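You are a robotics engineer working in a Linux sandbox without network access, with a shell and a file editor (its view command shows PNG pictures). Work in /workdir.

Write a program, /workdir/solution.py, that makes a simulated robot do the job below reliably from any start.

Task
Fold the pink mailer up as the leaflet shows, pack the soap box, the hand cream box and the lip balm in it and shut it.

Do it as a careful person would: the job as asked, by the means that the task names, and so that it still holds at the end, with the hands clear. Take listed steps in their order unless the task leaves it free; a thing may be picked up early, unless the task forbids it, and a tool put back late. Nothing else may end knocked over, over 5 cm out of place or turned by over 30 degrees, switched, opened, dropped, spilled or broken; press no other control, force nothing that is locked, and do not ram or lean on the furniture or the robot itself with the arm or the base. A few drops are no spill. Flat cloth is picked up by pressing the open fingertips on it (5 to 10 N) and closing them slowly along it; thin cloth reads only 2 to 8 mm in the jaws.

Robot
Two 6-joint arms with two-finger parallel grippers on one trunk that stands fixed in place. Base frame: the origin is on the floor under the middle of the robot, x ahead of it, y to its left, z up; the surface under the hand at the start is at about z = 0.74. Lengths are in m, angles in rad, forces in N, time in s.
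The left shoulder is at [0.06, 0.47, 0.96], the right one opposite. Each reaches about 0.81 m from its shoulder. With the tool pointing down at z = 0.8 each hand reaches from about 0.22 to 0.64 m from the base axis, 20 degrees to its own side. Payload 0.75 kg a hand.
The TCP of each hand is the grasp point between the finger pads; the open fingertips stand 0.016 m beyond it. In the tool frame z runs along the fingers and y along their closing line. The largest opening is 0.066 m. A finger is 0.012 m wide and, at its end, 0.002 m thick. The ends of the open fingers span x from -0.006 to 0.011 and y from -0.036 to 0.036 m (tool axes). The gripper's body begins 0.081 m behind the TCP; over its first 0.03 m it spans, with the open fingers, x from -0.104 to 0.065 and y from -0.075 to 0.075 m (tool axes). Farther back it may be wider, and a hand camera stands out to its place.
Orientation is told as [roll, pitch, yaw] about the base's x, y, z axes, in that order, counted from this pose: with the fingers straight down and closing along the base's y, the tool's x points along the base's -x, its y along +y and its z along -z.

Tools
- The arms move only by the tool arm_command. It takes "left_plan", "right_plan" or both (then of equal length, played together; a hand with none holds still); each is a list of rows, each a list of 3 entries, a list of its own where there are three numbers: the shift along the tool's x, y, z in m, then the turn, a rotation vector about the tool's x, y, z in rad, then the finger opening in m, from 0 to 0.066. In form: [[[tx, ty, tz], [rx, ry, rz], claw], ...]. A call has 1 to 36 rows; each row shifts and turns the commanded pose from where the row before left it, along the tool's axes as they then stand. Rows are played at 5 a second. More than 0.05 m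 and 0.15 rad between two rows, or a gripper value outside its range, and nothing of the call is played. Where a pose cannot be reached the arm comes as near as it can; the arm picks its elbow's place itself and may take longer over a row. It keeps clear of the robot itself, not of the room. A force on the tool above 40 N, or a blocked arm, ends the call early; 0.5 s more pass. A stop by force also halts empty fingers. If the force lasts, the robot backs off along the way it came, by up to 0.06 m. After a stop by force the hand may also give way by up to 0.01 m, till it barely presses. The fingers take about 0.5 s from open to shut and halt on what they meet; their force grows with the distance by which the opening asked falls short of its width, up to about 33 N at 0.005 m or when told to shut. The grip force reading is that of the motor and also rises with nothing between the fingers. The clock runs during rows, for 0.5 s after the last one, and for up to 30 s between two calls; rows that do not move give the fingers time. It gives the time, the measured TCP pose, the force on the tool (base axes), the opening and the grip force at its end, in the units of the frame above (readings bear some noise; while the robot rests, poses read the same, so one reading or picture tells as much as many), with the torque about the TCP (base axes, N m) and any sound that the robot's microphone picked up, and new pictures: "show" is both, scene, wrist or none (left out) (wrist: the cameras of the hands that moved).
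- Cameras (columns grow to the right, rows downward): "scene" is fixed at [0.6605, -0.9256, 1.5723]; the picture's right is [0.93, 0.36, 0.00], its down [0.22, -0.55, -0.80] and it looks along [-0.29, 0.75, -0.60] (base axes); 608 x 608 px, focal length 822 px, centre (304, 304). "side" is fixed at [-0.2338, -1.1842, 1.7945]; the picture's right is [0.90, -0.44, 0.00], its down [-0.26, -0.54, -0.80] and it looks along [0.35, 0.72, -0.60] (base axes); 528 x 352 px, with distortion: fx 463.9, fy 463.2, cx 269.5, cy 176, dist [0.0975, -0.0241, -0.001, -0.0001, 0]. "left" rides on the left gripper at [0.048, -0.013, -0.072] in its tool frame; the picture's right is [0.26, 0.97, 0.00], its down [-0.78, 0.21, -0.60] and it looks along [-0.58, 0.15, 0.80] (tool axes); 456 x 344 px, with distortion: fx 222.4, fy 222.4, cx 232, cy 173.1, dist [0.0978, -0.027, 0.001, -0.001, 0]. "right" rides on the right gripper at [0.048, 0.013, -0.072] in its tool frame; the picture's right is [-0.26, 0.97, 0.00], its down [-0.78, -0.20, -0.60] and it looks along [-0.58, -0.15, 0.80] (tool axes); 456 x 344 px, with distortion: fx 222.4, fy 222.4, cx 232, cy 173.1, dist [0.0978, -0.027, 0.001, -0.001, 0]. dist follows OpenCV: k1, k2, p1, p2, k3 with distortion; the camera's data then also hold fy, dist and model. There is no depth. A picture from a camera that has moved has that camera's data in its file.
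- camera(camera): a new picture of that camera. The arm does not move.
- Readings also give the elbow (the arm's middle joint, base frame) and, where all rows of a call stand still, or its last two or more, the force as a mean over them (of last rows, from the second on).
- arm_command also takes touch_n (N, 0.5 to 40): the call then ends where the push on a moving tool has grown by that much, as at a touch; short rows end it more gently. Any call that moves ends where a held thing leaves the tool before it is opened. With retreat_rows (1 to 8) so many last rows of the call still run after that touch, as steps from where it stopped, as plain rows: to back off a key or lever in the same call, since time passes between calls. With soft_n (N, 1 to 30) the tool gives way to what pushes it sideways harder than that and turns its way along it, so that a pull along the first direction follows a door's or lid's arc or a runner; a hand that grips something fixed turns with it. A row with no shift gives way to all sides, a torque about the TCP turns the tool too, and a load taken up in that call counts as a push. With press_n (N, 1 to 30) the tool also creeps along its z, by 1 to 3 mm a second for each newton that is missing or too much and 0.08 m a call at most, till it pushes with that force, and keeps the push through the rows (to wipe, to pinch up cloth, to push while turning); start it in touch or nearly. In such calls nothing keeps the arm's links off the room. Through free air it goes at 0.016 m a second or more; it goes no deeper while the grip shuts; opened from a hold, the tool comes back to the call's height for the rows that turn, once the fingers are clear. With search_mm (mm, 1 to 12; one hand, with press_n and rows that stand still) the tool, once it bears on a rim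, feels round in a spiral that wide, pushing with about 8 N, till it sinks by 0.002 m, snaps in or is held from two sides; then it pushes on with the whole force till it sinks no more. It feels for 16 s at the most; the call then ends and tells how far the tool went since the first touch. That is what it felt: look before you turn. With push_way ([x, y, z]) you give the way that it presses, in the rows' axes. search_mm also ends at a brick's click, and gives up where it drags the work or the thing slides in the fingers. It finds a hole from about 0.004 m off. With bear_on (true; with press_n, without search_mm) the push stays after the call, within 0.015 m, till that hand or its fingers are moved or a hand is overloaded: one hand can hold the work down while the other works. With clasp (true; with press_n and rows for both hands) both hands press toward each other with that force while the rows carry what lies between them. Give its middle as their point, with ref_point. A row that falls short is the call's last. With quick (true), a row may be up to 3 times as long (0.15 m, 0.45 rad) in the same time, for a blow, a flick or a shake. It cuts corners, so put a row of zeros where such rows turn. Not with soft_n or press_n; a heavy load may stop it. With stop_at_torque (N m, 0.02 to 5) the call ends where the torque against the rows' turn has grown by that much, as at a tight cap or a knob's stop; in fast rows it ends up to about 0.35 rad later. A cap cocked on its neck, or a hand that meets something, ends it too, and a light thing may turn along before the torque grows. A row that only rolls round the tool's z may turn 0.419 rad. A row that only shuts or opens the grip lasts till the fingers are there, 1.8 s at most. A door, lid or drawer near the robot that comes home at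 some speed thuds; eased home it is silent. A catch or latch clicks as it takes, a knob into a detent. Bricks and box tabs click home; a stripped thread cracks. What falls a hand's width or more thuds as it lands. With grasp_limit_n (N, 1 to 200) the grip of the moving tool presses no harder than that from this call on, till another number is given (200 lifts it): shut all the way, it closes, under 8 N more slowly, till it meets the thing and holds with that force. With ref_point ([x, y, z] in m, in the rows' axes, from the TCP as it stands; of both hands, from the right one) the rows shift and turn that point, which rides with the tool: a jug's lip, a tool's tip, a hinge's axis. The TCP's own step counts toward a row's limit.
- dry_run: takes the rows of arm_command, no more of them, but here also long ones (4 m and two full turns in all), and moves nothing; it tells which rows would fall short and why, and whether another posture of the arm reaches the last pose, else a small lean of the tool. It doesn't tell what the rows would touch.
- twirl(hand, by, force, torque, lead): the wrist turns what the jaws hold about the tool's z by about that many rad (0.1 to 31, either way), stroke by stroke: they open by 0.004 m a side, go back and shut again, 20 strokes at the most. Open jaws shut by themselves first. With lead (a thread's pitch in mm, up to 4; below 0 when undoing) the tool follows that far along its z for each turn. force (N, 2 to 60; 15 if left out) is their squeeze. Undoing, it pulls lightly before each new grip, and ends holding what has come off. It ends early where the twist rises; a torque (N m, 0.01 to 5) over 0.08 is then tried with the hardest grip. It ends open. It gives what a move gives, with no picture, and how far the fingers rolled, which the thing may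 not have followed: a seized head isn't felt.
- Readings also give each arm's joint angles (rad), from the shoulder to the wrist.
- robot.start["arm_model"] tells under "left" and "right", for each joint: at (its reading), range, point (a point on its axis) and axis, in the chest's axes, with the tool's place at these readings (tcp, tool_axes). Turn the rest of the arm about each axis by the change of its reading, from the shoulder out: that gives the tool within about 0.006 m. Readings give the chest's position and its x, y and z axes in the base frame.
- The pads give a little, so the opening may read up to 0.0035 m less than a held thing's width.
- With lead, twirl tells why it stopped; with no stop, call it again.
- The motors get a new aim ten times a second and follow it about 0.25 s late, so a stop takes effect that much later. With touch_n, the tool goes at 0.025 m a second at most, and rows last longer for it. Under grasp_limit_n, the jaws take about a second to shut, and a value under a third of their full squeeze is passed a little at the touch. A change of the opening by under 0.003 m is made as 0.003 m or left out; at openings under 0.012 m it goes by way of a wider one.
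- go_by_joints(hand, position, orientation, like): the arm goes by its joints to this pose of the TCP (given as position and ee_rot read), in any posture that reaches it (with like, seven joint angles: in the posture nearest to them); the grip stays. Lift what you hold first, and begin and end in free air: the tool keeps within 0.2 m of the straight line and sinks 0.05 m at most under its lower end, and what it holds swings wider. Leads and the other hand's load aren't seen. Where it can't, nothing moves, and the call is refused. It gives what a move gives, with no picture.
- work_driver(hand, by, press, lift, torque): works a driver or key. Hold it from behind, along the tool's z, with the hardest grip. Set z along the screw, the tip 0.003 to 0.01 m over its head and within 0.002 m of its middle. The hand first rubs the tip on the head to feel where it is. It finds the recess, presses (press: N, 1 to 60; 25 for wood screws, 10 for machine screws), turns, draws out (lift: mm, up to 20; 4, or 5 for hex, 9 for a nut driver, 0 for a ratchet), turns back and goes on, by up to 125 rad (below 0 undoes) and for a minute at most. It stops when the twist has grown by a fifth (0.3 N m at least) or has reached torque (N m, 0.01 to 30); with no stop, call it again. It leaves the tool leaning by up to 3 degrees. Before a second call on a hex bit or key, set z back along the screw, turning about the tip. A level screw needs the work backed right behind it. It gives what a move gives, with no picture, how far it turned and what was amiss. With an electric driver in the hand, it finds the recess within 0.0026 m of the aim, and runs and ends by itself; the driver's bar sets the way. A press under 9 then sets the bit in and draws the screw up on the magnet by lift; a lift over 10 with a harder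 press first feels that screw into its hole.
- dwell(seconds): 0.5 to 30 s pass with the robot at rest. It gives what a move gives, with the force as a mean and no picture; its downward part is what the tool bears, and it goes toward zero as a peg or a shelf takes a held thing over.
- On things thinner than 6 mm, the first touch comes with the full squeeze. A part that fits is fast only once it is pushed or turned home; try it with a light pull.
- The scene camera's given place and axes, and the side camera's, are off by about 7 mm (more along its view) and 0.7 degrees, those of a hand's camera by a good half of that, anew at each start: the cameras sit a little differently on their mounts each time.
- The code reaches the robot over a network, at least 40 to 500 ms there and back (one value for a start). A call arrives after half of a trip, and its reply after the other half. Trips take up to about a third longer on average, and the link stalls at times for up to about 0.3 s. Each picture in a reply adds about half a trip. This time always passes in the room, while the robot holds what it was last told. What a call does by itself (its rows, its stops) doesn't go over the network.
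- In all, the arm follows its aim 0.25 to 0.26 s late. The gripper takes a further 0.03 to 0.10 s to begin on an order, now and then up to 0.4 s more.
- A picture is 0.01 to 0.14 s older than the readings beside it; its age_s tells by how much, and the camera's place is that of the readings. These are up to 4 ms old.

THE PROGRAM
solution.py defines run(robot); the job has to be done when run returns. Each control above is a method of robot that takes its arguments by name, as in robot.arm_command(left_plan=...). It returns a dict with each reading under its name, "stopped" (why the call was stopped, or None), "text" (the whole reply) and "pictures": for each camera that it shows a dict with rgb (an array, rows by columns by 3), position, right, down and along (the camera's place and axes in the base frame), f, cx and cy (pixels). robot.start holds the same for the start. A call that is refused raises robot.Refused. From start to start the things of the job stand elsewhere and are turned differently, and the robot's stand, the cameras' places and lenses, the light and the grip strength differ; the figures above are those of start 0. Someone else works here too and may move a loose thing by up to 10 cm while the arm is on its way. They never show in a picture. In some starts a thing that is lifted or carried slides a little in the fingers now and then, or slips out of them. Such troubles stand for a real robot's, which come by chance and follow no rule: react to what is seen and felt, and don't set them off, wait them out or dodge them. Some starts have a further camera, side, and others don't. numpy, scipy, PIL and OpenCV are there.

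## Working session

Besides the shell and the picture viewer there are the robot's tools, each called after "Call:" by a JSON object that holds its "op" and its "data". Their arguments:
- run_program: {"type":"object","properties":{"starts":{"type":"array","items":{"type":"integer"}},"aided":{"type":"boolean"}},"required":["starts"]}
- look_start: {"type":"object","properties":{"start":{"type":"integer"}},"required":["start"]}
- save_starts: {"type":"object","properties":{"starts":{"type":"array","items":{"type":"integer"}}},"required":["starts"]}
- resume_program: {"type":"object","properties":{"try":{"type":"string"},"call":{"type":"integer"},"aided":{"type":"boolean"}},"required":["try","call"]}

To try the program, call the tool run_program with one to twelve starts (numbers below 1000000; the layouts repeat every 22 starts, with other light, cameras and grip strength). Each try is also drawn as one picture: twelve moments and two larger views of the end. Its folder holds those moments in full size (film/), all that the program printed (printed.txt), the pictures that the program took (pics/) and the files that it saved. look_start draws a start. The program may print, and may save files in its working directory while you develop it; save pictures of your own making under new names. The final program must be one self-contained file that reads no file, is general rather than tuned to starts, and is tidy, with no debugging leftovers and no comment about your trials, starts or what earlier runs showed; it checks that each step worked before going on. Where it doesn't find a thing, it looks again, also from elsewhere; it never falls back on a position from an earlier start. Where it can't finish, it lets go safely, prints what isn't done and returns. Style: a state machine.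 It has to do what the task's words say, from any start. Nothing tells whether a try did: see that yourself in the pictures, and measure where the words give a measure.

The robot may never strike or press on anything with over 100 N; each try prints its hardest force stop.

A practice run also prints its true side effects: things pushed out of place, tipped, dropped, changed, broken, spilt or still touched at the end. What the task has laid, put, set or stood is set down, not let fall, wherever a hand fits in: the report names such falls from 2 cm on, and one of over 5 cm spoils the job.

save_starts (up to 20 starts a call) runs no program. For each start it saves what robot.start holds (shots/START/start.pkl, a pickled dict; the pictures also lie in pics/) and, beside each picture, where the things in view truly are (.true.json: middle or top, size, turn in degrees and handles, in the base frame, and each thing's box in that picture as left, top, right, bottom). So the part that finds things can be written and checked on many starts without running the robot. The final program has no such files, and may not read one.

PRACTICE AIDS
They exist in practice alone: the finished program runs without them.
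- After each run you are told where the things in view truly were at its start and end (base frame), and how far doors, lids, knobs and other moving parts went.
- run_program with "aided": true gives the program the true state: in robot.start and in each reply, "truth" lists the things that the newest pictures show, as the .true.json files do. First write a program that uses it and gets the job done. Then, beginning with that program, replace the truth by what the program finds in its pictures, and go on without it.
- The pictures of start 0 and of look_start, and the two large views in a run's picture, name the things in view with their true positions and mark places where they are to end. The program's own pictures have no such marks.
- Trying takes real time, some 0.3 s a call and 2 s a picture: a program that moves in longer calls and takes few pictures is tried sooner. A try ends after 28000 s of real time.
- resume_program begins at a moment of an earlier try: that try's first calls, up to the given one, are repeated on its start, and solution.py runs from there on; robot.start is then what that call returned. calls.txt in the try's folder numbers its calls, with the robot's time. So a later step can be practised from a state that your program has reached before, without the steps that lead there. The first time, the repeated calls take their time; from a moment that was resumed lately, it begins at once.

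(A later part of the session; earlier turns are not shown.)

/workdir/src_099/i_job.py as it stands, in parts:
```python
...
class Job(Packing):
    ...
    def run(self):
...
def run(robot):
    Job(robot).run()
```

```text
truly, at the end (base frame, m): caddy handle middle [0.325, -0.455, 0.812], turned 180.0 degrees; pink mailer left wall top middle [0.404, 0.119, 0.804], turned to 90.9 degrees (shut 90.0, open 0.0); pink mailer left outer wall middle [0.404, 0.122, 0.773], turned to 89.6 degrees (shut 90.0, open 0.0); pink mailer left lid wing middle [0.405, 0.111, 0.779], turned to 89.0 degrees (shut 90.0, open 0.0); pink mailer left inner wall middle [0.404, 0.115, 0.773], turned to 88.5 degrees (shut 90.0, open 0.0); pink mailer right wall top middle [0.401, -0.072, 0.804], turned to 94.2 degrees (shut 90.0, open 0.0); orange bottle middle [0.405, -0.515, 0.782], turned -90.0 degrees; pink mailer right outer wall middle [0.401, -0.075, 0.773], turned to 89.6 degrees (shut 90.0, open 0.0); pink mailer right lid wing middle [0.402, -0.064, 0.779], turned to 88.6 degrees (shut 90.0, open 0.0); pink mailer right inner wall middle [0.401, -0.068, 0.773], turned to 85.5 degrees (shut 90.0, open 0.0); purple cap middle [0.295, -0.535, 0.754], turned 180.0 degrees; pink mailer lid middle [0.403, 0.024, 0.802], turned to 91.5 degrees (shut 90.0, open 0.0); pink mailer front wall middle [0.346, 0.025, 0.773], turned to 89.4 degrees (shut 90.0, open 0.0); purple bottle middle [0.405, -0.59, 0.782], turned -90.0 degrees; pink mailer back wall middle [0.459, 0.023, 0.773], turned to 90.9 degrees (shut 90.0, open 0.0); green cap middle [0.295, -0.605, 0.754], turned 180.0 degrees
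truly, parts that move: pink mailer left outer wall turns from 90 (shut) to 0 (open) degrees: -0 at the start, -3.2 to 90.4 on the way, 89.6 at the end; pink mailer left back ear turns from 90 (shut) to 0 (open) degrees: 0 at the start, -9.5 to 137 on the way, 89.5 at the end; pink mailer left wall top turns from 90 (shut) to 0 (open) degrees: 0 at the start, 0 to 98.9 on the way, 90.9 at the end; pink mailer left inner wall turns from 90 (shut) to 0 (open) degrees: 0 at the start, 0 to 108.4 on the way, 88.5 at the end; pink mailer back wall turns from 90 (shut) to 0 (open) degrees: -0 at the start, -0 to 116.6 on the way, 90.9 at the end; pink mailer left front ear turns from 90 (shut) to 0 (open) degrees: -0 at the start, -35.5 to 148.9 on the way, 89.5 at the end; pink mailer left lid wing turns from 90 (shut) to 0 (open) degrees: 0 at the start, 0 to 89.3 on the way, 89 at the end; pink mailer front wall turns from 90 (shut) to 0 (open) degrees: 0 at the start, 0 to 150.2 on the way, 89.4 at the end

start 317: the program ran to its end; ended at 1504 s after 730 calls; force stops 0; side effects: none; picture: runs/099_start317/film.png
truly, at the start (base frame, m): pink mailer middle [0.342, 0.004, 0.741], turned -90.0 degrees; soap box middle [0.456, -0.199, 0.748], turned -177.0 degrees; pink mailer inside top [0.346, 0.004, 0.743], turned -90.0 degrees; hand cream box middle [0.344, -0.295, 0.748], turned 62.0 degrees; lip balm middle [0.601, 0.242, 0.748], turned 17.0 degrees; caddy handle middle [0.375, -0.405, 0.812], turned 180.0 degrees; pink mailer right inner wall middle [0.343, -0.195, 0.741], turned to 0.0 degrees (shut 90.0, open 0.0); pink mailer left outer wall middle [0.342, 0.134, 0.741], turned to -0.0 degrees (shut 90.0, open 0.0); orange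 bottle middle [0.455, -0.465, 0.782], turned -90.0 degrees; pink mailer left wall top middle [0.342, 0.169, 0.741], turned to 0.0 degrees (shut 90.0, open 0.0); pink mailer right wall top middle [0.343, -0.161, 0.741], turned to 0.0 degrees (shut 90.0, open 0.0); pink mailer left front ear middle [0.255, 0.124, 0.741], turned to -0.0 degrees (shut 90.0, open 0.0); pink mailer left inner wall middle [0.341, 0.203, 0.741], turned to 0.0 degrees (shut 90.0, open 0.0); pink mailer left back ear middle [0.428, 0.125, 0.741], turned to 0.0 degrees (shut 90.0, open 0.0); pink mailer right back ear middle [0.43, -0.115, 0.741], turned to 0.0 degrees (shut 90.0, open 0.0); pink mailer right outer wall middle [0.343, -0.126, 0.741], turned to -0.0 degrees (shut 90.0, open 0.0)
truly, at the end (base frame, m): caddy handle middle [0.375, -0.405, 0.812], turned 180.0 degrees; pink mailer left wall top middle [0.415, 0.109, 0.804], turned to 91.4 degrees (shut 90.0, open 0.0); pink mailer right wall top middle [0.407, -0.081, 0.804], turned to 94.8 degrees (shut 90.0, open 0.0); purple cap middle [0.345, -0.485, 0.754], turned 180.0 degrees; orange bottle middle [0.455, -0.465, 0.782], turned -90.0 degrees; pink mailer left outer wall middle [0.415, 0.113, 0.773], turned to 89.6 degrees (shut 90.0, open 0.0); pink mailer left lid wing middle [0.416, 0.101, 0.779], turned to 89.0 degrees (shut 90.0, open 0.0); pink mailer left inner wall middle [0.415, 0.105, 0.773], turned to 88.0 degrees (shut 90.0, open 0.0); pink mailer right outer wall middle [0.407, -0.084, 0.773], turned to 89.6 degrees (shut 90.0, open 0.0); pink mailer right lid wing middle [0.409, -0.074, 0.779], turned to 88.0 degrees (shut 90.0, open 0.0); pink mailer right inner wall middle [0.408, -0.078, 0.773], turned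 to 85.5 degrees (shut 90.0, open 0.0); green cap middle [0.345, -0.555, 0.754], turned 180.0 degrees; purple bottle middle [0.455, -0.54, 0.782], turned -90.0 degrees; pink mailer lid middle [0.412, 0.014, 0.802], turned to 91.5 degrees (shut 90.0, open 0.0); pink mailer front wall middle [0.354, 0.016, 0.773], turned to 89.4 degrees (shut 90.0, open 0.0); pink mailer back wall middle [0.467, 0.012, 0.773], turned to 90.9 degrees (shut 90.0, open 0.0)
truly, parts that move: pink mailer right inner wall turns from 90 (shut) to 0 (open) degrees: 0 at the start, -0.9 to 107.2 on the way, 85.5 at the end; pink mailer left outer wall turns from 90 (shut) to 0 (open) degrees: -0 at the start, -3.7 to 90.4 on the way, 89.6 at the end; pink mailer left wall top turns from 90 (shut) to 0 (open) degrees: 0 at the start, -0.2 to 99.1 on the way, 91.4 at the end; pink mailer right wall top turns from 90 (shut) to 0 (open) degrees: 0 at the start, 0 to 99.3 on the way, 94.8 at the end; pink mailer left front ear turns from 90 (shut) to 0 (open) degrees: -0 at the start, -23.9 to 149 on the way, 89.5 at the end; pink mailer left inner wall turns from 90 (shut) to 0 (open) degrees: 0 at the start, 0 to 108.7 on the way, 88 at the end; pink mailer left back ear turns from 90 (shut) to 0 (open) degrees: 0 at the start, -6.1 to 139.3 on the way, 89.5 at the end; pink mailer right back ear turns from 90 (shut) to 0 (open) degrees: 0 at the start, -6.1 to 134.1 on the way, 89.5 at the end

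start 318: the program ran to its end; ended at 1831 s after 950 calls; force stops 2, the hardest at 40 N; side effects: none; picture: runs/099_start318/film.png
truly, at the start (base frame, m): pink mailer middle [0.366, -0.082, 0.741], turned -68.0 degrees; soap box middle [0.434, -0.366, 0.748], turned -6.0 degrees; pink mailer inside top [0.37, -0.081, 0.743], turned -68.0 degrees; hand cream box middle [0.558, -0.224, 0.748], turned -140.0 degrees; lip balm middle [0.571, 0.208, 0.748], turned -119.0 degrees; caddy handle middle [0.425, -0.455, 0.812], turned 180.0 degrees; pink mailer left wall top middle [0.304, 0.071, 0.741], turned to 0.0 degrees (shut 90.0, open 0.0); pink mailer left inner wall middle [0.292, 0.103, 0.741], turned to 0.0 degrees (shut 90.0, open 0.0); pink mailer left outer wall middle [0.317, 0.038, 0.741], turned to -0.0 degrees (shut 90.0, open 0.0); pink mailer left back ear middle [0.401, 0.061, 0.741], turned to 0.0 degrees (shut 90.0, open 0.0); pink mailer right front ear middle [0.33, -0.226, 0.741], turned to -0.0 degrees (shut 90.0, open 0.0); pink mailer right inner wall middle [0.44, -0.267, 0.741], turned to 0.0 degrees (shut 90.0, open 0.0); pink mailer right wall top middle [0.428, -0.235, 0.741], turned to 0.0 degrees (shut 90.0, open 0.0); pink mailer left front ear middle [0.241, -0.003, 0.741], turned to -0.0 degrees (shut 90.0, open 0.0); pink mailer right outer wall middle [0.415, -0.203, 0.741], turned to -0.0 degrees (shut 90.0, open 0.0); pink mailer left lid wing middle [0.487, 0.085, 0.741], turned to 0.0 degrees (shut 90.0, open 0.0)
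truly, at the end (base frame, m): caddy handle middle [0.425, -0.455, 0.812], turned 180.0 degrees; pink mailer right wall top middle [0.392, -0.083, 0.804], turned to 94.5 degrees (shut 90.0, open 0.0); pink mailer left wall top middle [0.464, 0.094, 0.805], turned to 88.6 degrees (shut 90.0, open 0.0); pink mailer right outer wall middle [0.391, -0.086, 0.773], turned to 89.6 degrees (shut 90.0, open 0.0); pink mailer right lid wing middle [0.396, -0.076, 0.779], turned to 89.0 degrees (shut 90.0, open 0.0); pink mailer right inner wall middle [0.394, -0.079, 0.773], turned to 84.8 degrees (shut 90.0, open 0.0); pink mailer left outer wall middle [0.465, 0.097, 0.773], turned to 89.6 degrees (shut 90.0, open 0.0); pink mailer left lid wing middle [0.462, 0.086, 0.779], turned to 89.0 degrees (shut 90.0, open 0.0); pink mailer left inner wall middle [0.462, 0.09, 0.774], turned to 90.8 degrees (shut 90.0, open 0.0); purple cap middle [0.395, -0.535, 0.754], turned 180.0 degrees; pink mailer front wall middle [0.375, 0.027, 0.773], turned to 89.3 degrees (shut 90.0, open 0.0); orange bottle middle [0.505, -0.515, 0.782], turned -90.0 degrees; pink mailer lid middle [0.429, 0.005, 0.802], turned to 91.5 degrees (shut 90.0, open 0.0); pink mailer back wall middle [0.48, -0.016, 0.773], turned to 90.9 degrees (shut 90.0, open 0.0); green cap middle [0.395, -0.605, 0.754], turned 180.0 degrees; purple bottle middle [0.505, -0.59, 0.782], turned -90.0 degrees
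truly, parts that move: pink mailer left wall top turns from 90 (shut) to 0 (open) degrees: 0 at the start, -0.2 to 99.4 on the way, 88.6 at the end; pink mailer left inner wall turns from 90 (shut) to 0 (open) degrees: 0 at the start, 0 to 105.7 on the way, 90.8 at the end; pink mailer left outer wall turns from 90 (shut) to 0 (open) degrees: -0 at the start, -1.9 to 90.4 on the way, 89.6 at the end; pink mailer left back ear turns from 90 (shut) to 0 (open) degrees: 0 at the start, -3.9 to 139.2 on the way, 89.5 at the end; pink mailer right front ear turns from 90 (shut) to 0 (open) degrees: -0 at the start, -27.8 to 145.2 on the way, 89.5 at the end; pink mailer right inner wall turns from 90 (shut) to 0 (open) degrees: 0 at the start, -0.1 to 109.3 on the way, 84.8 at the end; pink mailer right wall top turns from 90 (shut) to 0 (open) degrees: 0 at the start, 0 to 95.3 on the way, 94.5 at the end; pink mailer left front ear turns from 90 (shut) to 0 (open) degrees: -0 at the start, -27.8 to 149.4 on the way, 89.5 at the end
make room: the fingers missed the lip balm
fold the lid's wings in: a hand cannot get there
shut the lid: stopped in row 5 (left hand): the force on the tool passed its limit at 40 N (the readings are from after the stop); the commanded pose is now the measured one
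shut the lid: the lid does not go down

start 319: the program ran to its end; ended at 1551 s after 767 calls; force stops 0; side effects: none; picture: runs/099_start319/film.png
truly, at the start (base frame, m): pink mailer middle [0.295, -0.063, 0.741], turned -86.0 degrees; soap box middle [0.494, -0.277, 0.748], turned 132.0 degrees; pink mailer inside top [0.299, -0.062, 0.743], turned -86.0 degrees; hand cream box middle [0.359, -0.384, 0.748], turned -170.0 degrees; lip balm middle [0.409, 0.186, 0.748], turned 105.0 degrees; caddy handle middle [0.325, -0.455, 0.812], turned 180.0 degrees; pink mailer left outer wall middle [0.285, 0.067, 0.741], turned to -0.0 degrees (shut 90.0, open 0.0); orange bottle middle [0.405, -0.515, 0.782], turned -90.0 degrees; pink mailer left wall top middle [0.283, 0.102, 0.741], turned to 0.0 degrees (shut 90.0, open 0.0); pink mailer left front ear middle [0.2, 0.05, 0.741], turned to -0.0 degrees (shut 90.0, open 0.0); pink mailer left back ear middle [0.372, 0.063, 0.741], turned to 0.0 degrees (shut 90.0, open 0.0); pink mailer left inner wall middle [0.28, 0.136, 0.741], turned to 0.0 degrees (shut 90.0, open 0.0); pink mailer right inner wall middle [0.31, -0.261, 0.741], turned to 0.0 degrees (shut 90.0, open 0.0); pink mailer front wall middle [0.208, -0.069, 0.741], turned to 0.0 degrees (shut 90.0, open 0.0); pink mailer back wall middle [0.383, -0.056, 0.741], turned to -0.0 degrees (shut 90.0, open 0.0); pink mailer right wall top middle [0.308, -0.227, 0.741], turned to 0.0 degrees (shut 90.0, open 0.0)
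truly, at the end (base frame, m): caddy handle middle [0.325, -0.455, 0.812], turned 180.0 degrees; pink mailer left wall top middle [0.42, 0.1, 0.804], turned to 91.1 degrees (shut 90.0, open 0.0); pink mailer right wall top middle [0.406, -0.09, 0.804], turned to 94.9 degrees (shut 90.0, open 0.0); pink mailer left outer wall middle [0.42, 0.104, 0.773], turned to 89.6 degrees (shut 90.0, open 0.0); pink mailer left lid wing middle [0.42, 0.092, 0.779], turned to 89.0 degrees (shut 90.0, open 0.0); pink mailer left inner wall middle [0.419, 0.096, 0.773], turned to 88.2 degrees (shut 90.0, open 0.0); pink mailer right outer wall middle [0.406, -0.093, 0.773], turned to 89.6 degrees (shut 90.0, open 0.0); pink mailer right lid wing middle [0.408, -0.082, 0.779], turned to 88.1 degrees (shut 90.0, open 0.0); pink mailer right inner wall middle [0.407, -0.086, 0.773], turned to 85.4 degrees (shut 90.0, open 0.0); orange bottle middle [0.405, -0.515, 0.782], turned -90.0 degrees; purple cap middle [0.295, -0.535, 0.754], turned 180.0 degrees; pink mailer lid middle [0.413, 0.005, 0.802], turned to 91.3 degrees (shut 90.0, open 0.0); pink mailer front wall middle [0.356, 0.009, 0.773], turned to 89.2 degrees (shut 90.0, open 0.0); pink mailer tuck flap middle [0.359, 0.009, 0.772], turned to 88.3 degrees (shut 90.0, open 0.0); purple bottle middle [0.405, -0.59, 0.782], turned -90.0 degrees; green cap middle [0.295, -0.605, 0.754], turned 180.0 degrees
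truly, parts that move: pink mailer left outer wall turns from 90 (shut) to 0 (open) degrees: -0 at the start, -5.3 to 90.4 on the way, 89.6 at the end; pink mailer left wall top turns from 90 (shut) to 0 (open) degrees: 0 at the start, 0 to 97.2 on the way, 91.1 at the end; pink mailer left front ear turns from 90 (shut) to 0 (open) degrees: -0 at the start, -13 to 148.1 on the way, 89.5 at the end; pink mailer left back ear turns from 90 (shut) to 0 (open) degrees: 0 at the start, -5.6 to 132.5 on the way, 89.5 at the end; pink mailer left inner wall turns from 90 (shut) to 0 (open) degrees: 0 at the start, 0 to 107 on the way, 88.2 at the end; pink mailer right inner wall turns from 90 (shut) to 0 (open) degrees: 0 at the start, -0.1 to 106.8 on the way, 85.4 at the end; pink mailer front wall turns from 90 (shut) to 0 (open) degrees: 0 at the start, 0 to 142.6 on the way, 89.2 at the end; pink mailer back wall turns from 90 (shut) to 0 (open) degrees: -0 at the start, -0 to 113.7 on the way, 91.1 at the end

start 320: the program ran to its end; ended at 1249 s after 687 calls; force stops 0; side effects: none; picture: runs/099_start320/film.png
truly, at the start (base frame, m): pink mailer middle [0.341, -0.007, 0.741], turned -80.0 degrees; soap box middle [0.501, -0.214, 0.748], turned 25.0 degrees; pink mailer inside top [0.345, -0.006, 0.743], turned -80.0 degrees; hand cream box middle [0.282, -0.346, 0.748], turned 126.0 degrees; lip balm middle [0.559, 0.326, 0.748], turned -83.0 degrees; pink mailer right inner wall middle [0.375, -0.203, 0.741], turned to 0.0 degrees (shut 90.0, open 0.0); pink mailer right wall top middle [0.369, -0.169, 0.741], turned to 0.0 degrees (shut 90.0, open 0.0); caddy handle middle [0.375, -0.405, 0.812], turned 180.0 degrees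; pink mailer right outer wall middle [0.363, -0.135, 0.741], turned to -0.0 degrees (shut 90.0, open 0.0); pink mailer right front ear middle [0.276, -0.14, 0.741], turned to -0.0 degrees (shut 90.0, open 0.0); pink mailer right back ear middle [0.447, -0.11, 0.741], turned to 0.0 degrees (shut 90.0, open 0.0); pink mailer left front ear middle [0.235, 0.096, 0.741], turned to -0.0 degrees (shut 90.0, open 0.0); pink mailer left outer wall middle [0.319, 0.121, 0.741], turned to -0.0 degrees (shut 90.0, open 0.0); pink mailer front wall middle [0.255, -0.022, 0.741], turned to 0.0 degrees (shut 90.0, open 0.0); pink mailer right lid wing middle [0.532, -0.086, 0.741], turned to 0.0 degrees (shut 90.0, open 0.0); pink mailer left wall top middle [0.313, 0.155, 0.741], turned to 0.0 degrees (shut 90.0, open 0.0)
truly, at the end (base frame, m): caddy handle middle [0.375, -0.405, 0.812], turned 180.0 degrees; pink mailer left wall top middle [0.411, 0.098, 0.804], turned to 91.9 degrees (shut 90.0, open 0.0); pink mailer right wall top middle [0.41, -0.092, 0.804], turned to 94.8 degrees (shut 90.0, open 0.0); purple cap middle [0.345, -0.485, 0.754], turned 180.0 degrees; orange bottle middle [0.455, -0.465, 0.782], turned -90.0 degrees; pink mailer left outer wall middle [0.411, 0.101, 0.773], turned to 89.6 degrees (shut 90.0, open 0.0); pink mailer right outer wall middle [0.41, -0.096, 0.773], turned to 89.6 degrees (shut 90.0, open 0.0); pink mailer left lid wing middle [0.412, 0.09, 0.779], turned to 89.0 degrees (shut 90.0, open 0.0); pink mailer right lid wing middle [0.411, -0.085, 0.779], turned to 88.2 degrees (shut 90.0, open 0.0); pink mailer left inner wall middle [0.411, 0.094, 0.773], turned to 87.4 degrees (shut 90.0, open 0.0); pink mailer right inner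 wall middle [0.41, -0.089, 0.773], turned to 85.3 degrees (shut 90.0, open 0.0); green cap middle [0.345, -0.555, 0.754], turned 180.0 degrees; purple bottle middle [0.455, -0.54, 0.782], turned -90.0 degrees; pink mailer lid middle [0.411, 0.003, 0.802], turned to 91.4 degrees (shut 90.0, open 0.0); pink mailer front wall middle [0.354, 0.003, 0.773], turned to 89.3 degrees (shut 90.0, open 0.0); pink mailer tuck flap middle [0.357, 0.003, 0.772], turned to 88.2 degrees (shut 90.0, open 0.0)
truly, parts that move: pink mailer right inner wall turns from 90 (shut) to 0 (open) degrees: 0 at the start, -0.1 to 107.9 on the way, 85.3 at the end; pink mailer right wall top turns from 90 (shut) to 0 (open) degrees: 0 at the start, 0 to 99 on the way, 94.8 at the end; pink mailer right outer wall turns from 90 (shut) to 0 (open) degrees: -0 at the start, -0 to 90.4 on the way, 89.6 at the end; pink mailer right front ear turns from 90 (shut) to 0 (open) degrees: -0 at the start, -25.6 to 147.7 on the way, 89.5 at the end; pink mailer right back ear turns from 90 (shut) to 0 (open) degrees: 0 at the start, -1.1 to 133.6 on the way, 89.5 at the end; pink mailer left front ear turns from 90 (shut) to 0 (open) degrees: -0 at the start, -25.6 to 148.9 on the way, 89.5 at the end; pink mailer left outer wall turns from 90 (shut) to 0 (open) degrees: -0 at the start, -3.3 to 90.4 on the way, 89.6 at the end; pink mailer front wall turns from 90 (shut) to 0 (open) degrees: 0 at the start, 0 to 147.2 on the way, 89.3 at the end

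start 321: the program ran to its end; ended at 1428 s after 783 calls; force stops 0; side effects: none; picture: runs/099_start321/film.png
truly, at the start (base frame, m): pink mailer middle [0.379, 0.022, 0.741], turned -60.0 degrees; soap box middle [0.562, -0.22, 0.748], turned -130.0 degrees; pink mailer inside top [0.382, 0.024, 0.743], turned -60.0 degrees; hand cream box middle [0.468, -0.358, 0.748], turned -145.0 degrees; lip balm middle [0.529, 0.377, 0.748], turned 86.0 degrees; caddy handle middle [0.375, -0.405, 0.812], turned 180.0 degrees; pink mailer right front ear middle [0.363, -0.125, 0.741], turned to -0.0 degrees (shut 90.0, open 0.0); pink mailer left outer wall middle [0.314, 0.135, 0.741], turned to -0.0 degrees (shut 90.0, open 0.0); pink mailer left wall top middle [0.297, 0.165, 0.741], turned to 0.0 degrees (shut 90.0, open 0.0); pink mailer left back ear middle [0.394, 0.169, 0.741], turned to 0.0 degrees (shut 90.0, open 0.0); pink mailer right inner wall middle [0.478, -0.151, 0.741], turned to 0.0 degrees (shut 90.0, open 0.0); pink mailer right wall top middle [0.461, -0.121, 0.741], turned to 0.0 degrees (shut 90.0, open 0.0); pink mailer left inner wall middle [0.28, 0.195, 0.741], turned to 0.0 degrees (shut 90.0, open 0.0); pink mailer left front ear middle [0.244, 0.083, 0.741], turned to -0.0 degrees (shut 90.0, open 0.0); pink mailer right outer wall middle [0.444, -0.091, 0.741], turned to -0.0 degrees (shut 90.0, open 0.0); pink mailer back wall middle [0.455, 0.066, 0.741], turned to -0.0 degrees (shut 90.0, open 0.0)
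truly, at the end (base frame, m): caddy handle middle [0.375, -0.405, 0.812], turned 180.0 degrees; pink mailer left wall top middle [0.429, 0.114, 0.804], turned to 90.7 degrees (shut 90.0, open 0.0); purple cap middle [0.345, -0.485, 0.754], turned 180.0 degrees; pink mailer right wall top middle [0.395, -0.073, 0.804], turned to 94.7 degrees (shut 90.0, open 0.0); orange bottle middle [0.455, -0.465, 0.782], turned -90.0 degrees; pink mailer left outer wall middle [0.43, 0.117, 0.773], turned to 89.6 degrees (shut 90.0, open 0.0); pink mailer left lid wing middle [0.429, 0.106, 0.779], turned to 89.0 degrees (shut 90.0, open 0.0); pink mailer left inner wall middle [0.428, 0.11, 0.773], turned to 88.7 degrees (shut 90.0, open 0.0); pink mailer right outer wall middle [0.394, -0.076, 0.773], turned to 89.6 degrees (shut 90.0, open 0.0); pink mailer right lid wing middle [0.397, -0.066, 0.779], turned to 88.4 degrees (shut 90.0, open 0.0); pink mailer right inner wall middle [0.395, -0.07, 0.773], turned to 85.2 degrees (shut 90.0, open 0.0); green cap middle [0.345, -0.555, 0.754], turned 180.0 degrees; pink mailer front wall middle [0.356, 0.031, 0.773], turned to 89.4 degrees (shut 90.0, open 0.0); purple bottle middle [0.455, -0.54, 0.782], turned -90.0 degrees; pink mailer lid middle [0.413, 0.02, 0.802], turned to 91.5 degrees (shut 90.0, open 0.0); pink mailer back wall middle [0.467, 0.01, 0.773], turned to 90.9 degrees (shut 90.0, open 0.0)
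truly, parts that move: pink mailer right front ear turns from 90 (shut) to 0 (open) degrees: -0 at the start, -8.6 to 145.6 on the way, 89.5 at the end; pink mailer left outer wall turns from 90 (shut) to 0 (open) degrees: -0 at the start, -4.9 to 90.4 on the way, 89.6 at the end; pink mailer left wall top turns from 90 (shut) to 0 (open) degrees: 0 at the start, -0.1 to 90.8 on the way, 90.7 at the end; pink mailer left back ear turns from 90 (shut) to 0 (open) degrees: 0 at the start, -8.4 to 131.6 on the way, 89.5 at the end; pink mailer right inner wall turns from 90 (shut) to 0 (open) degrees: 0 at the start, -0.3 to 107 on the way, 85.2 at the end; pink mailer right wall top turns from 90 (shut) to 0 (open) degrees: 0 at the start, 0 to 99.3 on the way, 94.7 at the end; pink mailer left inner wall turns from 90 (shut) to 0 (open) degrees: 0 at the start, 0 to 107.1 on the way, 88.7 at the end; pink mailer left front ear turns from 90 (shut) to 0 (open) degrees: -0 at the start, -8.6 to 145 on the way, 89.5 at the end
shut the lid: the fingertip slid off the tuck
```

```bash
cd /workdir && cmp final.py solution.py && echo same && cat packed.py && ls && ls -d */099* 2>/dev/null | head -20
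```

```text
same
import sys,glob,os,cv2,numpy as np
tiles=[]
for d in sorted(glob.glob(f'runs/{sys.argv[1]}_*')):
    fs=sorted(glob.glob(d+'/pics/*.png'),key=lambda f:int(os.path.basename(f).split('_')[0]))
    pairs=[(a,b) for a,b in zip(fs,fs[1:]) if 'left' in a and 'right' in b]
    k=3+2*open(d+'/printed.txt').read().count('shut the lid:')
    ims=[cv2.imread(f)[110:290,130:330] for f in pairs[-k]]+[cv2.imread(pairs[-1][0])[110:290,130:330]]
    ims=[np.uint8(255*(im/255.)**0.6) for im in ims]
    t=np.hstack(ims); cv2.putText(t,d[-3:],(2,14),0,.5,(0,255,255),1); tiles.append(np.pad(t,((2,2),(4,4),(0,0))))
while len(tiles)%3: tiles.append(np.zeros_like(tiles[0]))
cv2.imwrite('v/m.png',np.vstack([np.hstack(tiles[i:i+3]) for i in range(0,len(tiles),3)]))
__pycache__
build.py
clear.py
dev.py
dry.py
e1.py
e2.py
exp.py
final.py
final_085.py
final_098.py
geo.py
harness.py
inbox.py
last.sh
lay.py
lg.sh
lib.py
lib_069.py
lint.py
lv.sh
mont.py
packed.py
pic.py
pics
runs
shots
sm.py
solution.py
src
src_069
src_081
src_084
src_085
src_092
src_096
src_098
src_099
start0
stub.py
sub.py
t1.py
t10.py
t11.py
t12.py
t13.py
t14.py
t15.py
t16.py
t17.py
t2.py
t20.py
t21.py
t22.py
t23.py
t24.py
t25.py
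t26.py
t27.py
t28.py
t3.py
t30.py
t31.py
t32.py
t33.py
t34.py
t35.py
t36.py
t37.py
t38.py
t39.py
t4.py
t40.py
t41.py
t42.py
t43.py
t44.py
t45.py
t46.py
t47.py
t48.py
t49.py
t5.py
t50.py
t51.py
t52.py
t6.py
t7.py
t8.py
t9.py
v
viz.py
wrap.py
runs/099_start311
runs/099_start312
runs/099_start313
runs/099_start314
runs/099_start315
runs/099_start316
runs/099_start317
runs/099_start318
runs/099_start319
runs/099_start320
runs/099_start321
```

```bash
cd /workdir && python packed.py 099 && for d in runs/099_*; do echo "== $d"; cat $d/printed.txt; done; ls runs/099_start318 runs/099_start318/film
```

```text
== runs/099_start311
pack the lip balm: the lip balm is not where it was
pack the lip balm: the lip balm is not in sight
== runs/099_start312
== runs/099_start313
== runs/099_start314
pack the lip balm: the fingers missed the lip balm
== runs/099_start315
pack the hand cream box: the fingers missed the hand cream box
== runs/099_start316
== runs/099_start317
== runs/099_start318
make room: the fingers missed the lip balm
fold the lid's wings in: a hand cannot get there
shut the lid: stopped in row 5 (left hand): the force on the tool passed its limit at 40 N (the readings are from after the stop); the commanded pose is now the measured one
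shut the lid: the lid does not go down
== runs/099_start319
== runs/099_start320
== runs/099_start321
shut the lid: the fingertip slid off the tuck
runs/099_start318:
calls.txt
film
film.png
pics
printed.txt
solution.py

runs/099_start318/film:
00_0s.png
01_257s.png
02_556s.png
03_891s.png
04_1114s.png
05_1319s.png
06_1450s.png
07_1559s.png
08_1636s.png
09_1737s.png
10_1754s.png
11_1831s.png
```

View /workdir/v/m.png

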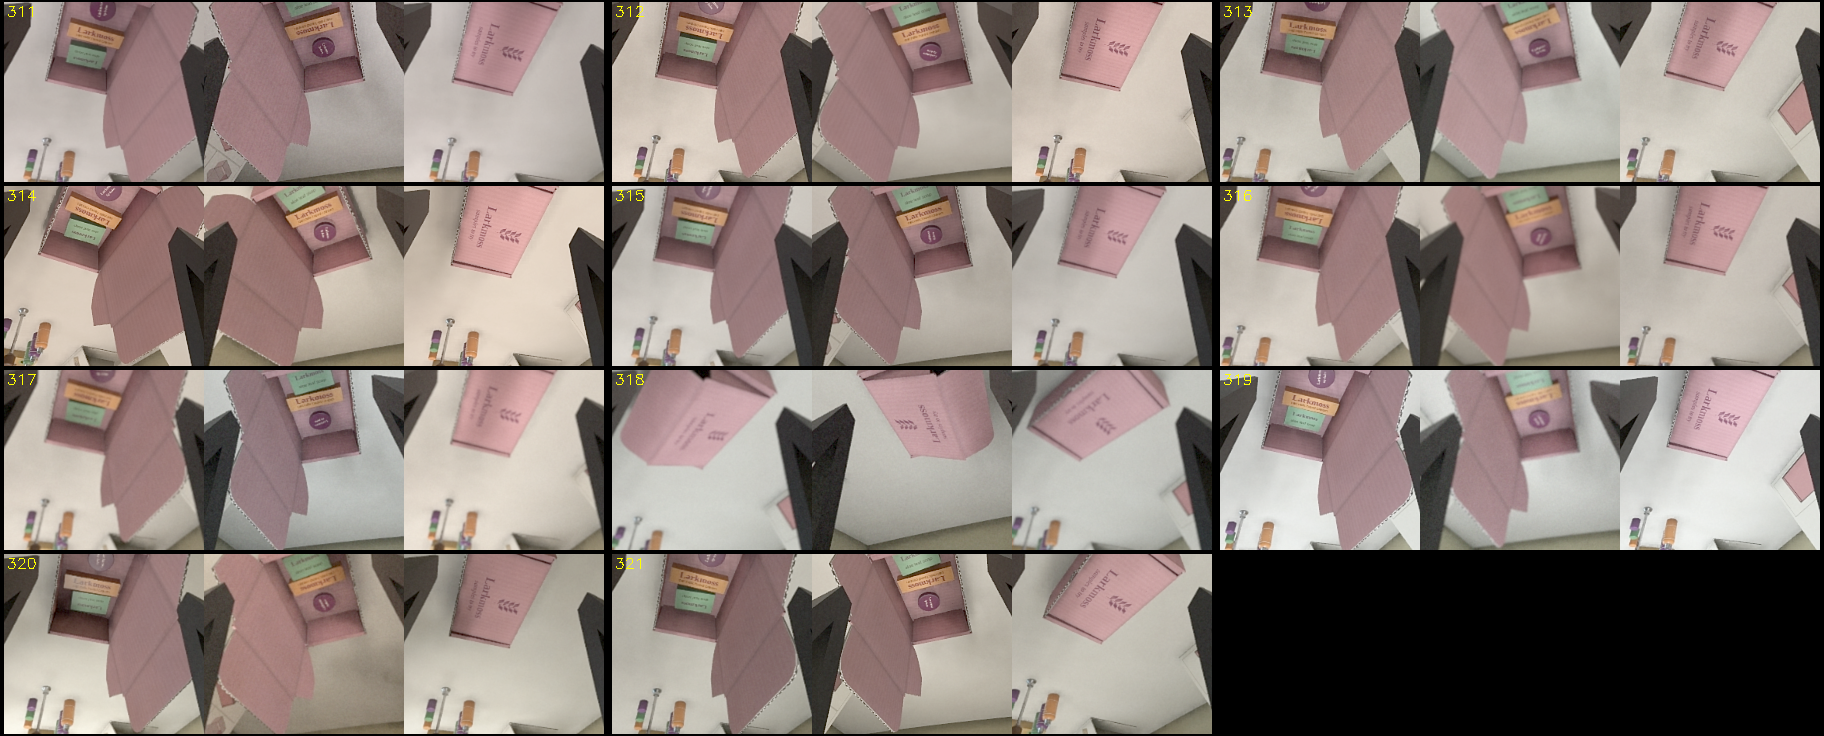

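View /workdir/runs/099_start318/film.png

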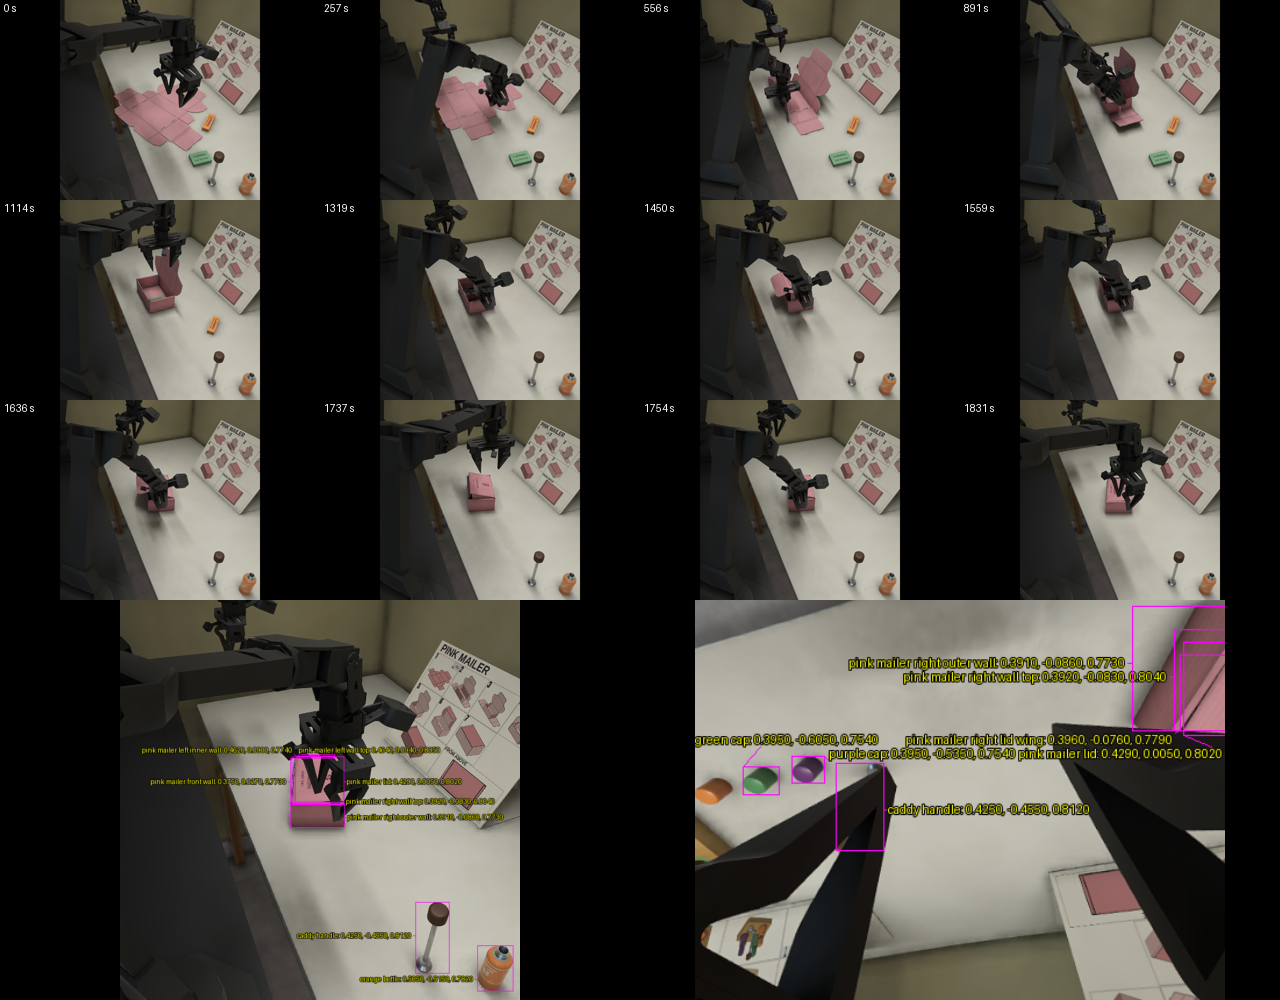

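```bash
cd /workdir && ls runs/099_start318/pics/*.png | sort -t/ -k4 -n | tail -32; ls runs/099_start321/pics/*.png | sort -t/ -k4 -n | tail -12; cat mont.py; tail -120 runs/099_start318/calls.txt | cut -c1-220
```

```text
runs/099_start318/pics/905_side.png
runs/099_start318/pics/906_left.png
runs/099_start318/pics/919_scene.png
runs/099_start318/pics/920_side.png
runs/099_start318/pics/921_left.png
runs/099_start318/pics/929_scene.png
runs/099_start318/pics/930_side.png
runs/099_start318/pics/931_left.png
runs/099_start318/pics/943_scene.png
runs/099_start318/pics/944_side.png
runs/099_start318/pics/945_left.png
runs/099_start318/pics/946_right.png
runs/099_start318/pics/948_scene.png
runs/099_start318/pics/949_side.png
runs/099_start318/pics/950_left.png
runs/099_start318/pics/953_scene.png
runs/099_start318/pics/954_side.png
runs/099_start318/pics/955_left.png
runs/099_start318/pics/956_right.png
runs/099_start318/pics/958_scene.png
runs/099_start318/pics/959_side.png
runs/099_start318/pics/960_right.png
runs/099_start318/pics/968_scene.png
runs/099_start318/pics/969_side.png
runs/099_start318/pics/970_left.png
runs/099_start318/pics/980_scene.png
runs/099_start318/pics/981_side.png
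runs/099_start318/pics/982_left.png
runs/099_start318/pics/983_right.png
runs/099_start318/pics/985_scene.png
runs/099_start318/pics/986_side.png
runs/099_start318/pics/987_left.png
runs/099_start321/pics/789_side.png
runs/099_start321/pics/790_left.png
runs/099_start321/pics/795_scene.png
runs/099_start321/pics/796_side.png
runs/099_start321/pics/797_left.png
runs/099_start321/pics/809_scene.png
runs/099_start321/pics/810_side.png
runs/099_start321/pics/811_left.png
runs/099_start321/pics/812_right.png
runs/099_start321/pics/814_scene.png
runs/099_start321/pics/815_side.png
runs/099_start321/pics/816_left.png
import sys, cv2, numpy as np
def mont(files, out, cols=3, h=500):
    ims=[]
    for f in files:
        crop=None
        if '@' in f:
            f,c=f.split('@'); crop=list(map(int,c.split(',')))
        im=cv2.imread(f)
        if crop: im=im[crop[1]:crop[3],crop[0]:crop[2]]
        s=h/im.shape[0]; im=cv2.resize(im,None,fx=s,fy=s,interpolation=cv2.INTER_CUBIC)
        cv2.putText(im,f.split('/')[-1][:-4],(5,18),0,0.6,(0,255,255),1); ims.append(im[:h])
    rows=[np.hstack(ims[i:i+cols]) for i in range(0,len(ims),cols)]
    W=max(r.shape[1] for r in rows)
    cv2.imwrite(out,np.vstack([np.pad(r,((0,0),(0,W-r.shape[1]),(0,0))) for r in rows]))
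if __name__=='__main__': mont(sys.argv[4:],sys.argv[1],int(sys.argv[2]),int(sys.argv[3]))
831 1577.3 s arm_command
832 1577.5 s camera
833 1577.7 s camera
834 1578.0 s camera
835 1580.4 s arm_command
836 1582.9 s arm_command
837 1583.8 s arm_command
838 1604.4 s dwell
839 1606.4 s arm_command
840 1607.7 s arm_command
841 1610.1 s arm_command
842 1618.0 s arm_command
843 1622.8 s arm_command
844 1623.0 s camera
845 1623.2 s camera
846 1623.5 s camera
847 1623.7 s camera
848 1627.1 s arm_command
849 1629.6 s arm_command
850 1629.7 s camera
851 1630.0 s camera
852 1630.2 s camera
853 1630.5 s camera
854 1635.8 s arm_command
855 1635.9 s camera
856 1636.1 s camera
857 1636.4 s camera
858 1637.5 s arm_command
859 1638.4 s arm_command
860 1639.2 s arm_command
861 1640.4 s arm_command
862 1641.3 s arm_command
863 1642.8 s arm_command
864 1646.1 s arm_command
865 1646.2 s camera
866 1646.5 s camera
867 1646.7 s camera
868 1652.6 s arm_command
869 1654.2 s arm_command
870 1656.0 s arm_command
871 1658.1 s arm_command
872 1659.1 s arm_command
873 1660.8 s arm_command
874 1662.5 s arm_command
875 1678.1 s dwell
876 1680.6 s arm_command
877 1682.2 s arm_command
878 1683.4 s arm_command
879 1688.9 s arm_command
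880 1689.0 s camera
881 1689.3 s camera
882 1689.5 s camera
883 1697.9 s arm_command
884 1698.9 s arm_command
885 1699.8 s arm_command
886 1700.7 s arm_command
887 1701.5 s arm_command
888 1702.4 s arm_command
889 1707.4 s arm_command
890 1707.7 s camera
891 1707.9 s camera
892 1708.2 s camera
893 1710.9 s arm_command
894 1713.3 s arm_command
895 1714.4 s arm_command
896 1716.2 s arm_command
897 1717.5 s arm_command
898 1722.2 s arm_command
899 1724.2 s arm_command
900 1725.4 s arm_command
901 1728.7 s arm_command
902 1732.6 s arm_command
903 1736.5 s arm_command
904 1736.6 s camera
905 1736.8 s camera
906 1737.1 s camera
907 1737.3 s camera
908 1740.7 s arm_command
909 1740.8 s camera
910 1741.1 s camera
911 1741.3 s camera
912 1745.4 s arm_command
913 1747.9 s arm_command
914 1748.0 s camera
915 1748.3 s camera
916 1748.5 s camera
917 1748.7 s camera
918 1754.0 s arm_command
919 1754.1 s camera
920 1754.4 s camera
921 1754.7 s camera
922 1755.8 s arm_command
923 1757.1 s arm_command
924 1757.9 s arm_command
925 1758.8 s arm_command
926 1759.6 s arm_command
927 1761.0 s arm_command
928 1764.1 s arm_command
929 1764.2 s camera
930 1764.5 s camera
931 1764.7 s camera
932 1773.1 s arm_command
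933 1776.9 s arm_command
934 1777.8 s arm_command
935 1798.4 s dwell
936 1800.4 s arm_command
937 1801.7 s arm_command
938 1804.2 s arm_command
939 1810.5 s arm_command
940 1814.7 s arm_command
941 1814.9 s camera
942 1815.1 s camera
943 1815.4 s camera
944 1815.6 s camera
945 1818.9 s arm_command
946 1819.0 s camera
947 1819.3 s camera
948 1819.5 s camera
949 1826.7 s arm_command
950 1831.0 s arm_command
```

```bash
cd /workdir && python - <<'E'
import glob,os,subprocess
d='runs/099_start318'
fs=sorted(glob.glob(d+'/pics/*.png'),key=lambda f:int(os.path.basename(f).split('_')[0]))
pairs=[(a,b) for a,b in zip(fs,fs[1:]) if 'left' in a and 'right' in b]
print(fs[-10:])
sel=[f+'@100,60,360,300' for p in pairs[-12:] for f in p]
subprocess.run(['python','mont.py','v/m.png','6','280']+sel)
d2='runs/099_start321'
gs=sorted(glob.glob(d2+'/pics/*.png'),key=lambda f:int(os.path.basename(f).split('_')[0]))
subprocess.run(['python','mont.py','v/m2.png','4','400']+fs[-7:]+[d+'/film/11_1831s.png']+gs[-7:]+[sorted(glob.glob(d2+'/film/*'))[-1]])
E
```

```text
['runs/099_start318/pics/968_scene.png', 'runs/099_start318/pics/969_side.png', 'runs/099_start318/pics/970_left.png', 'runs/099_start318/pics/980_scene.png', 'runs/099_start318/pics/981_side.png', 'runs/099_start318/pics/982_left.png', 'runs/099_start318/pics/983_right.png', 'runs/099_start318/pics/985_scene.png', 'runs/099_start318/pics/986_side.png', 'runs/099_start318/pics/987_left.png']
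```

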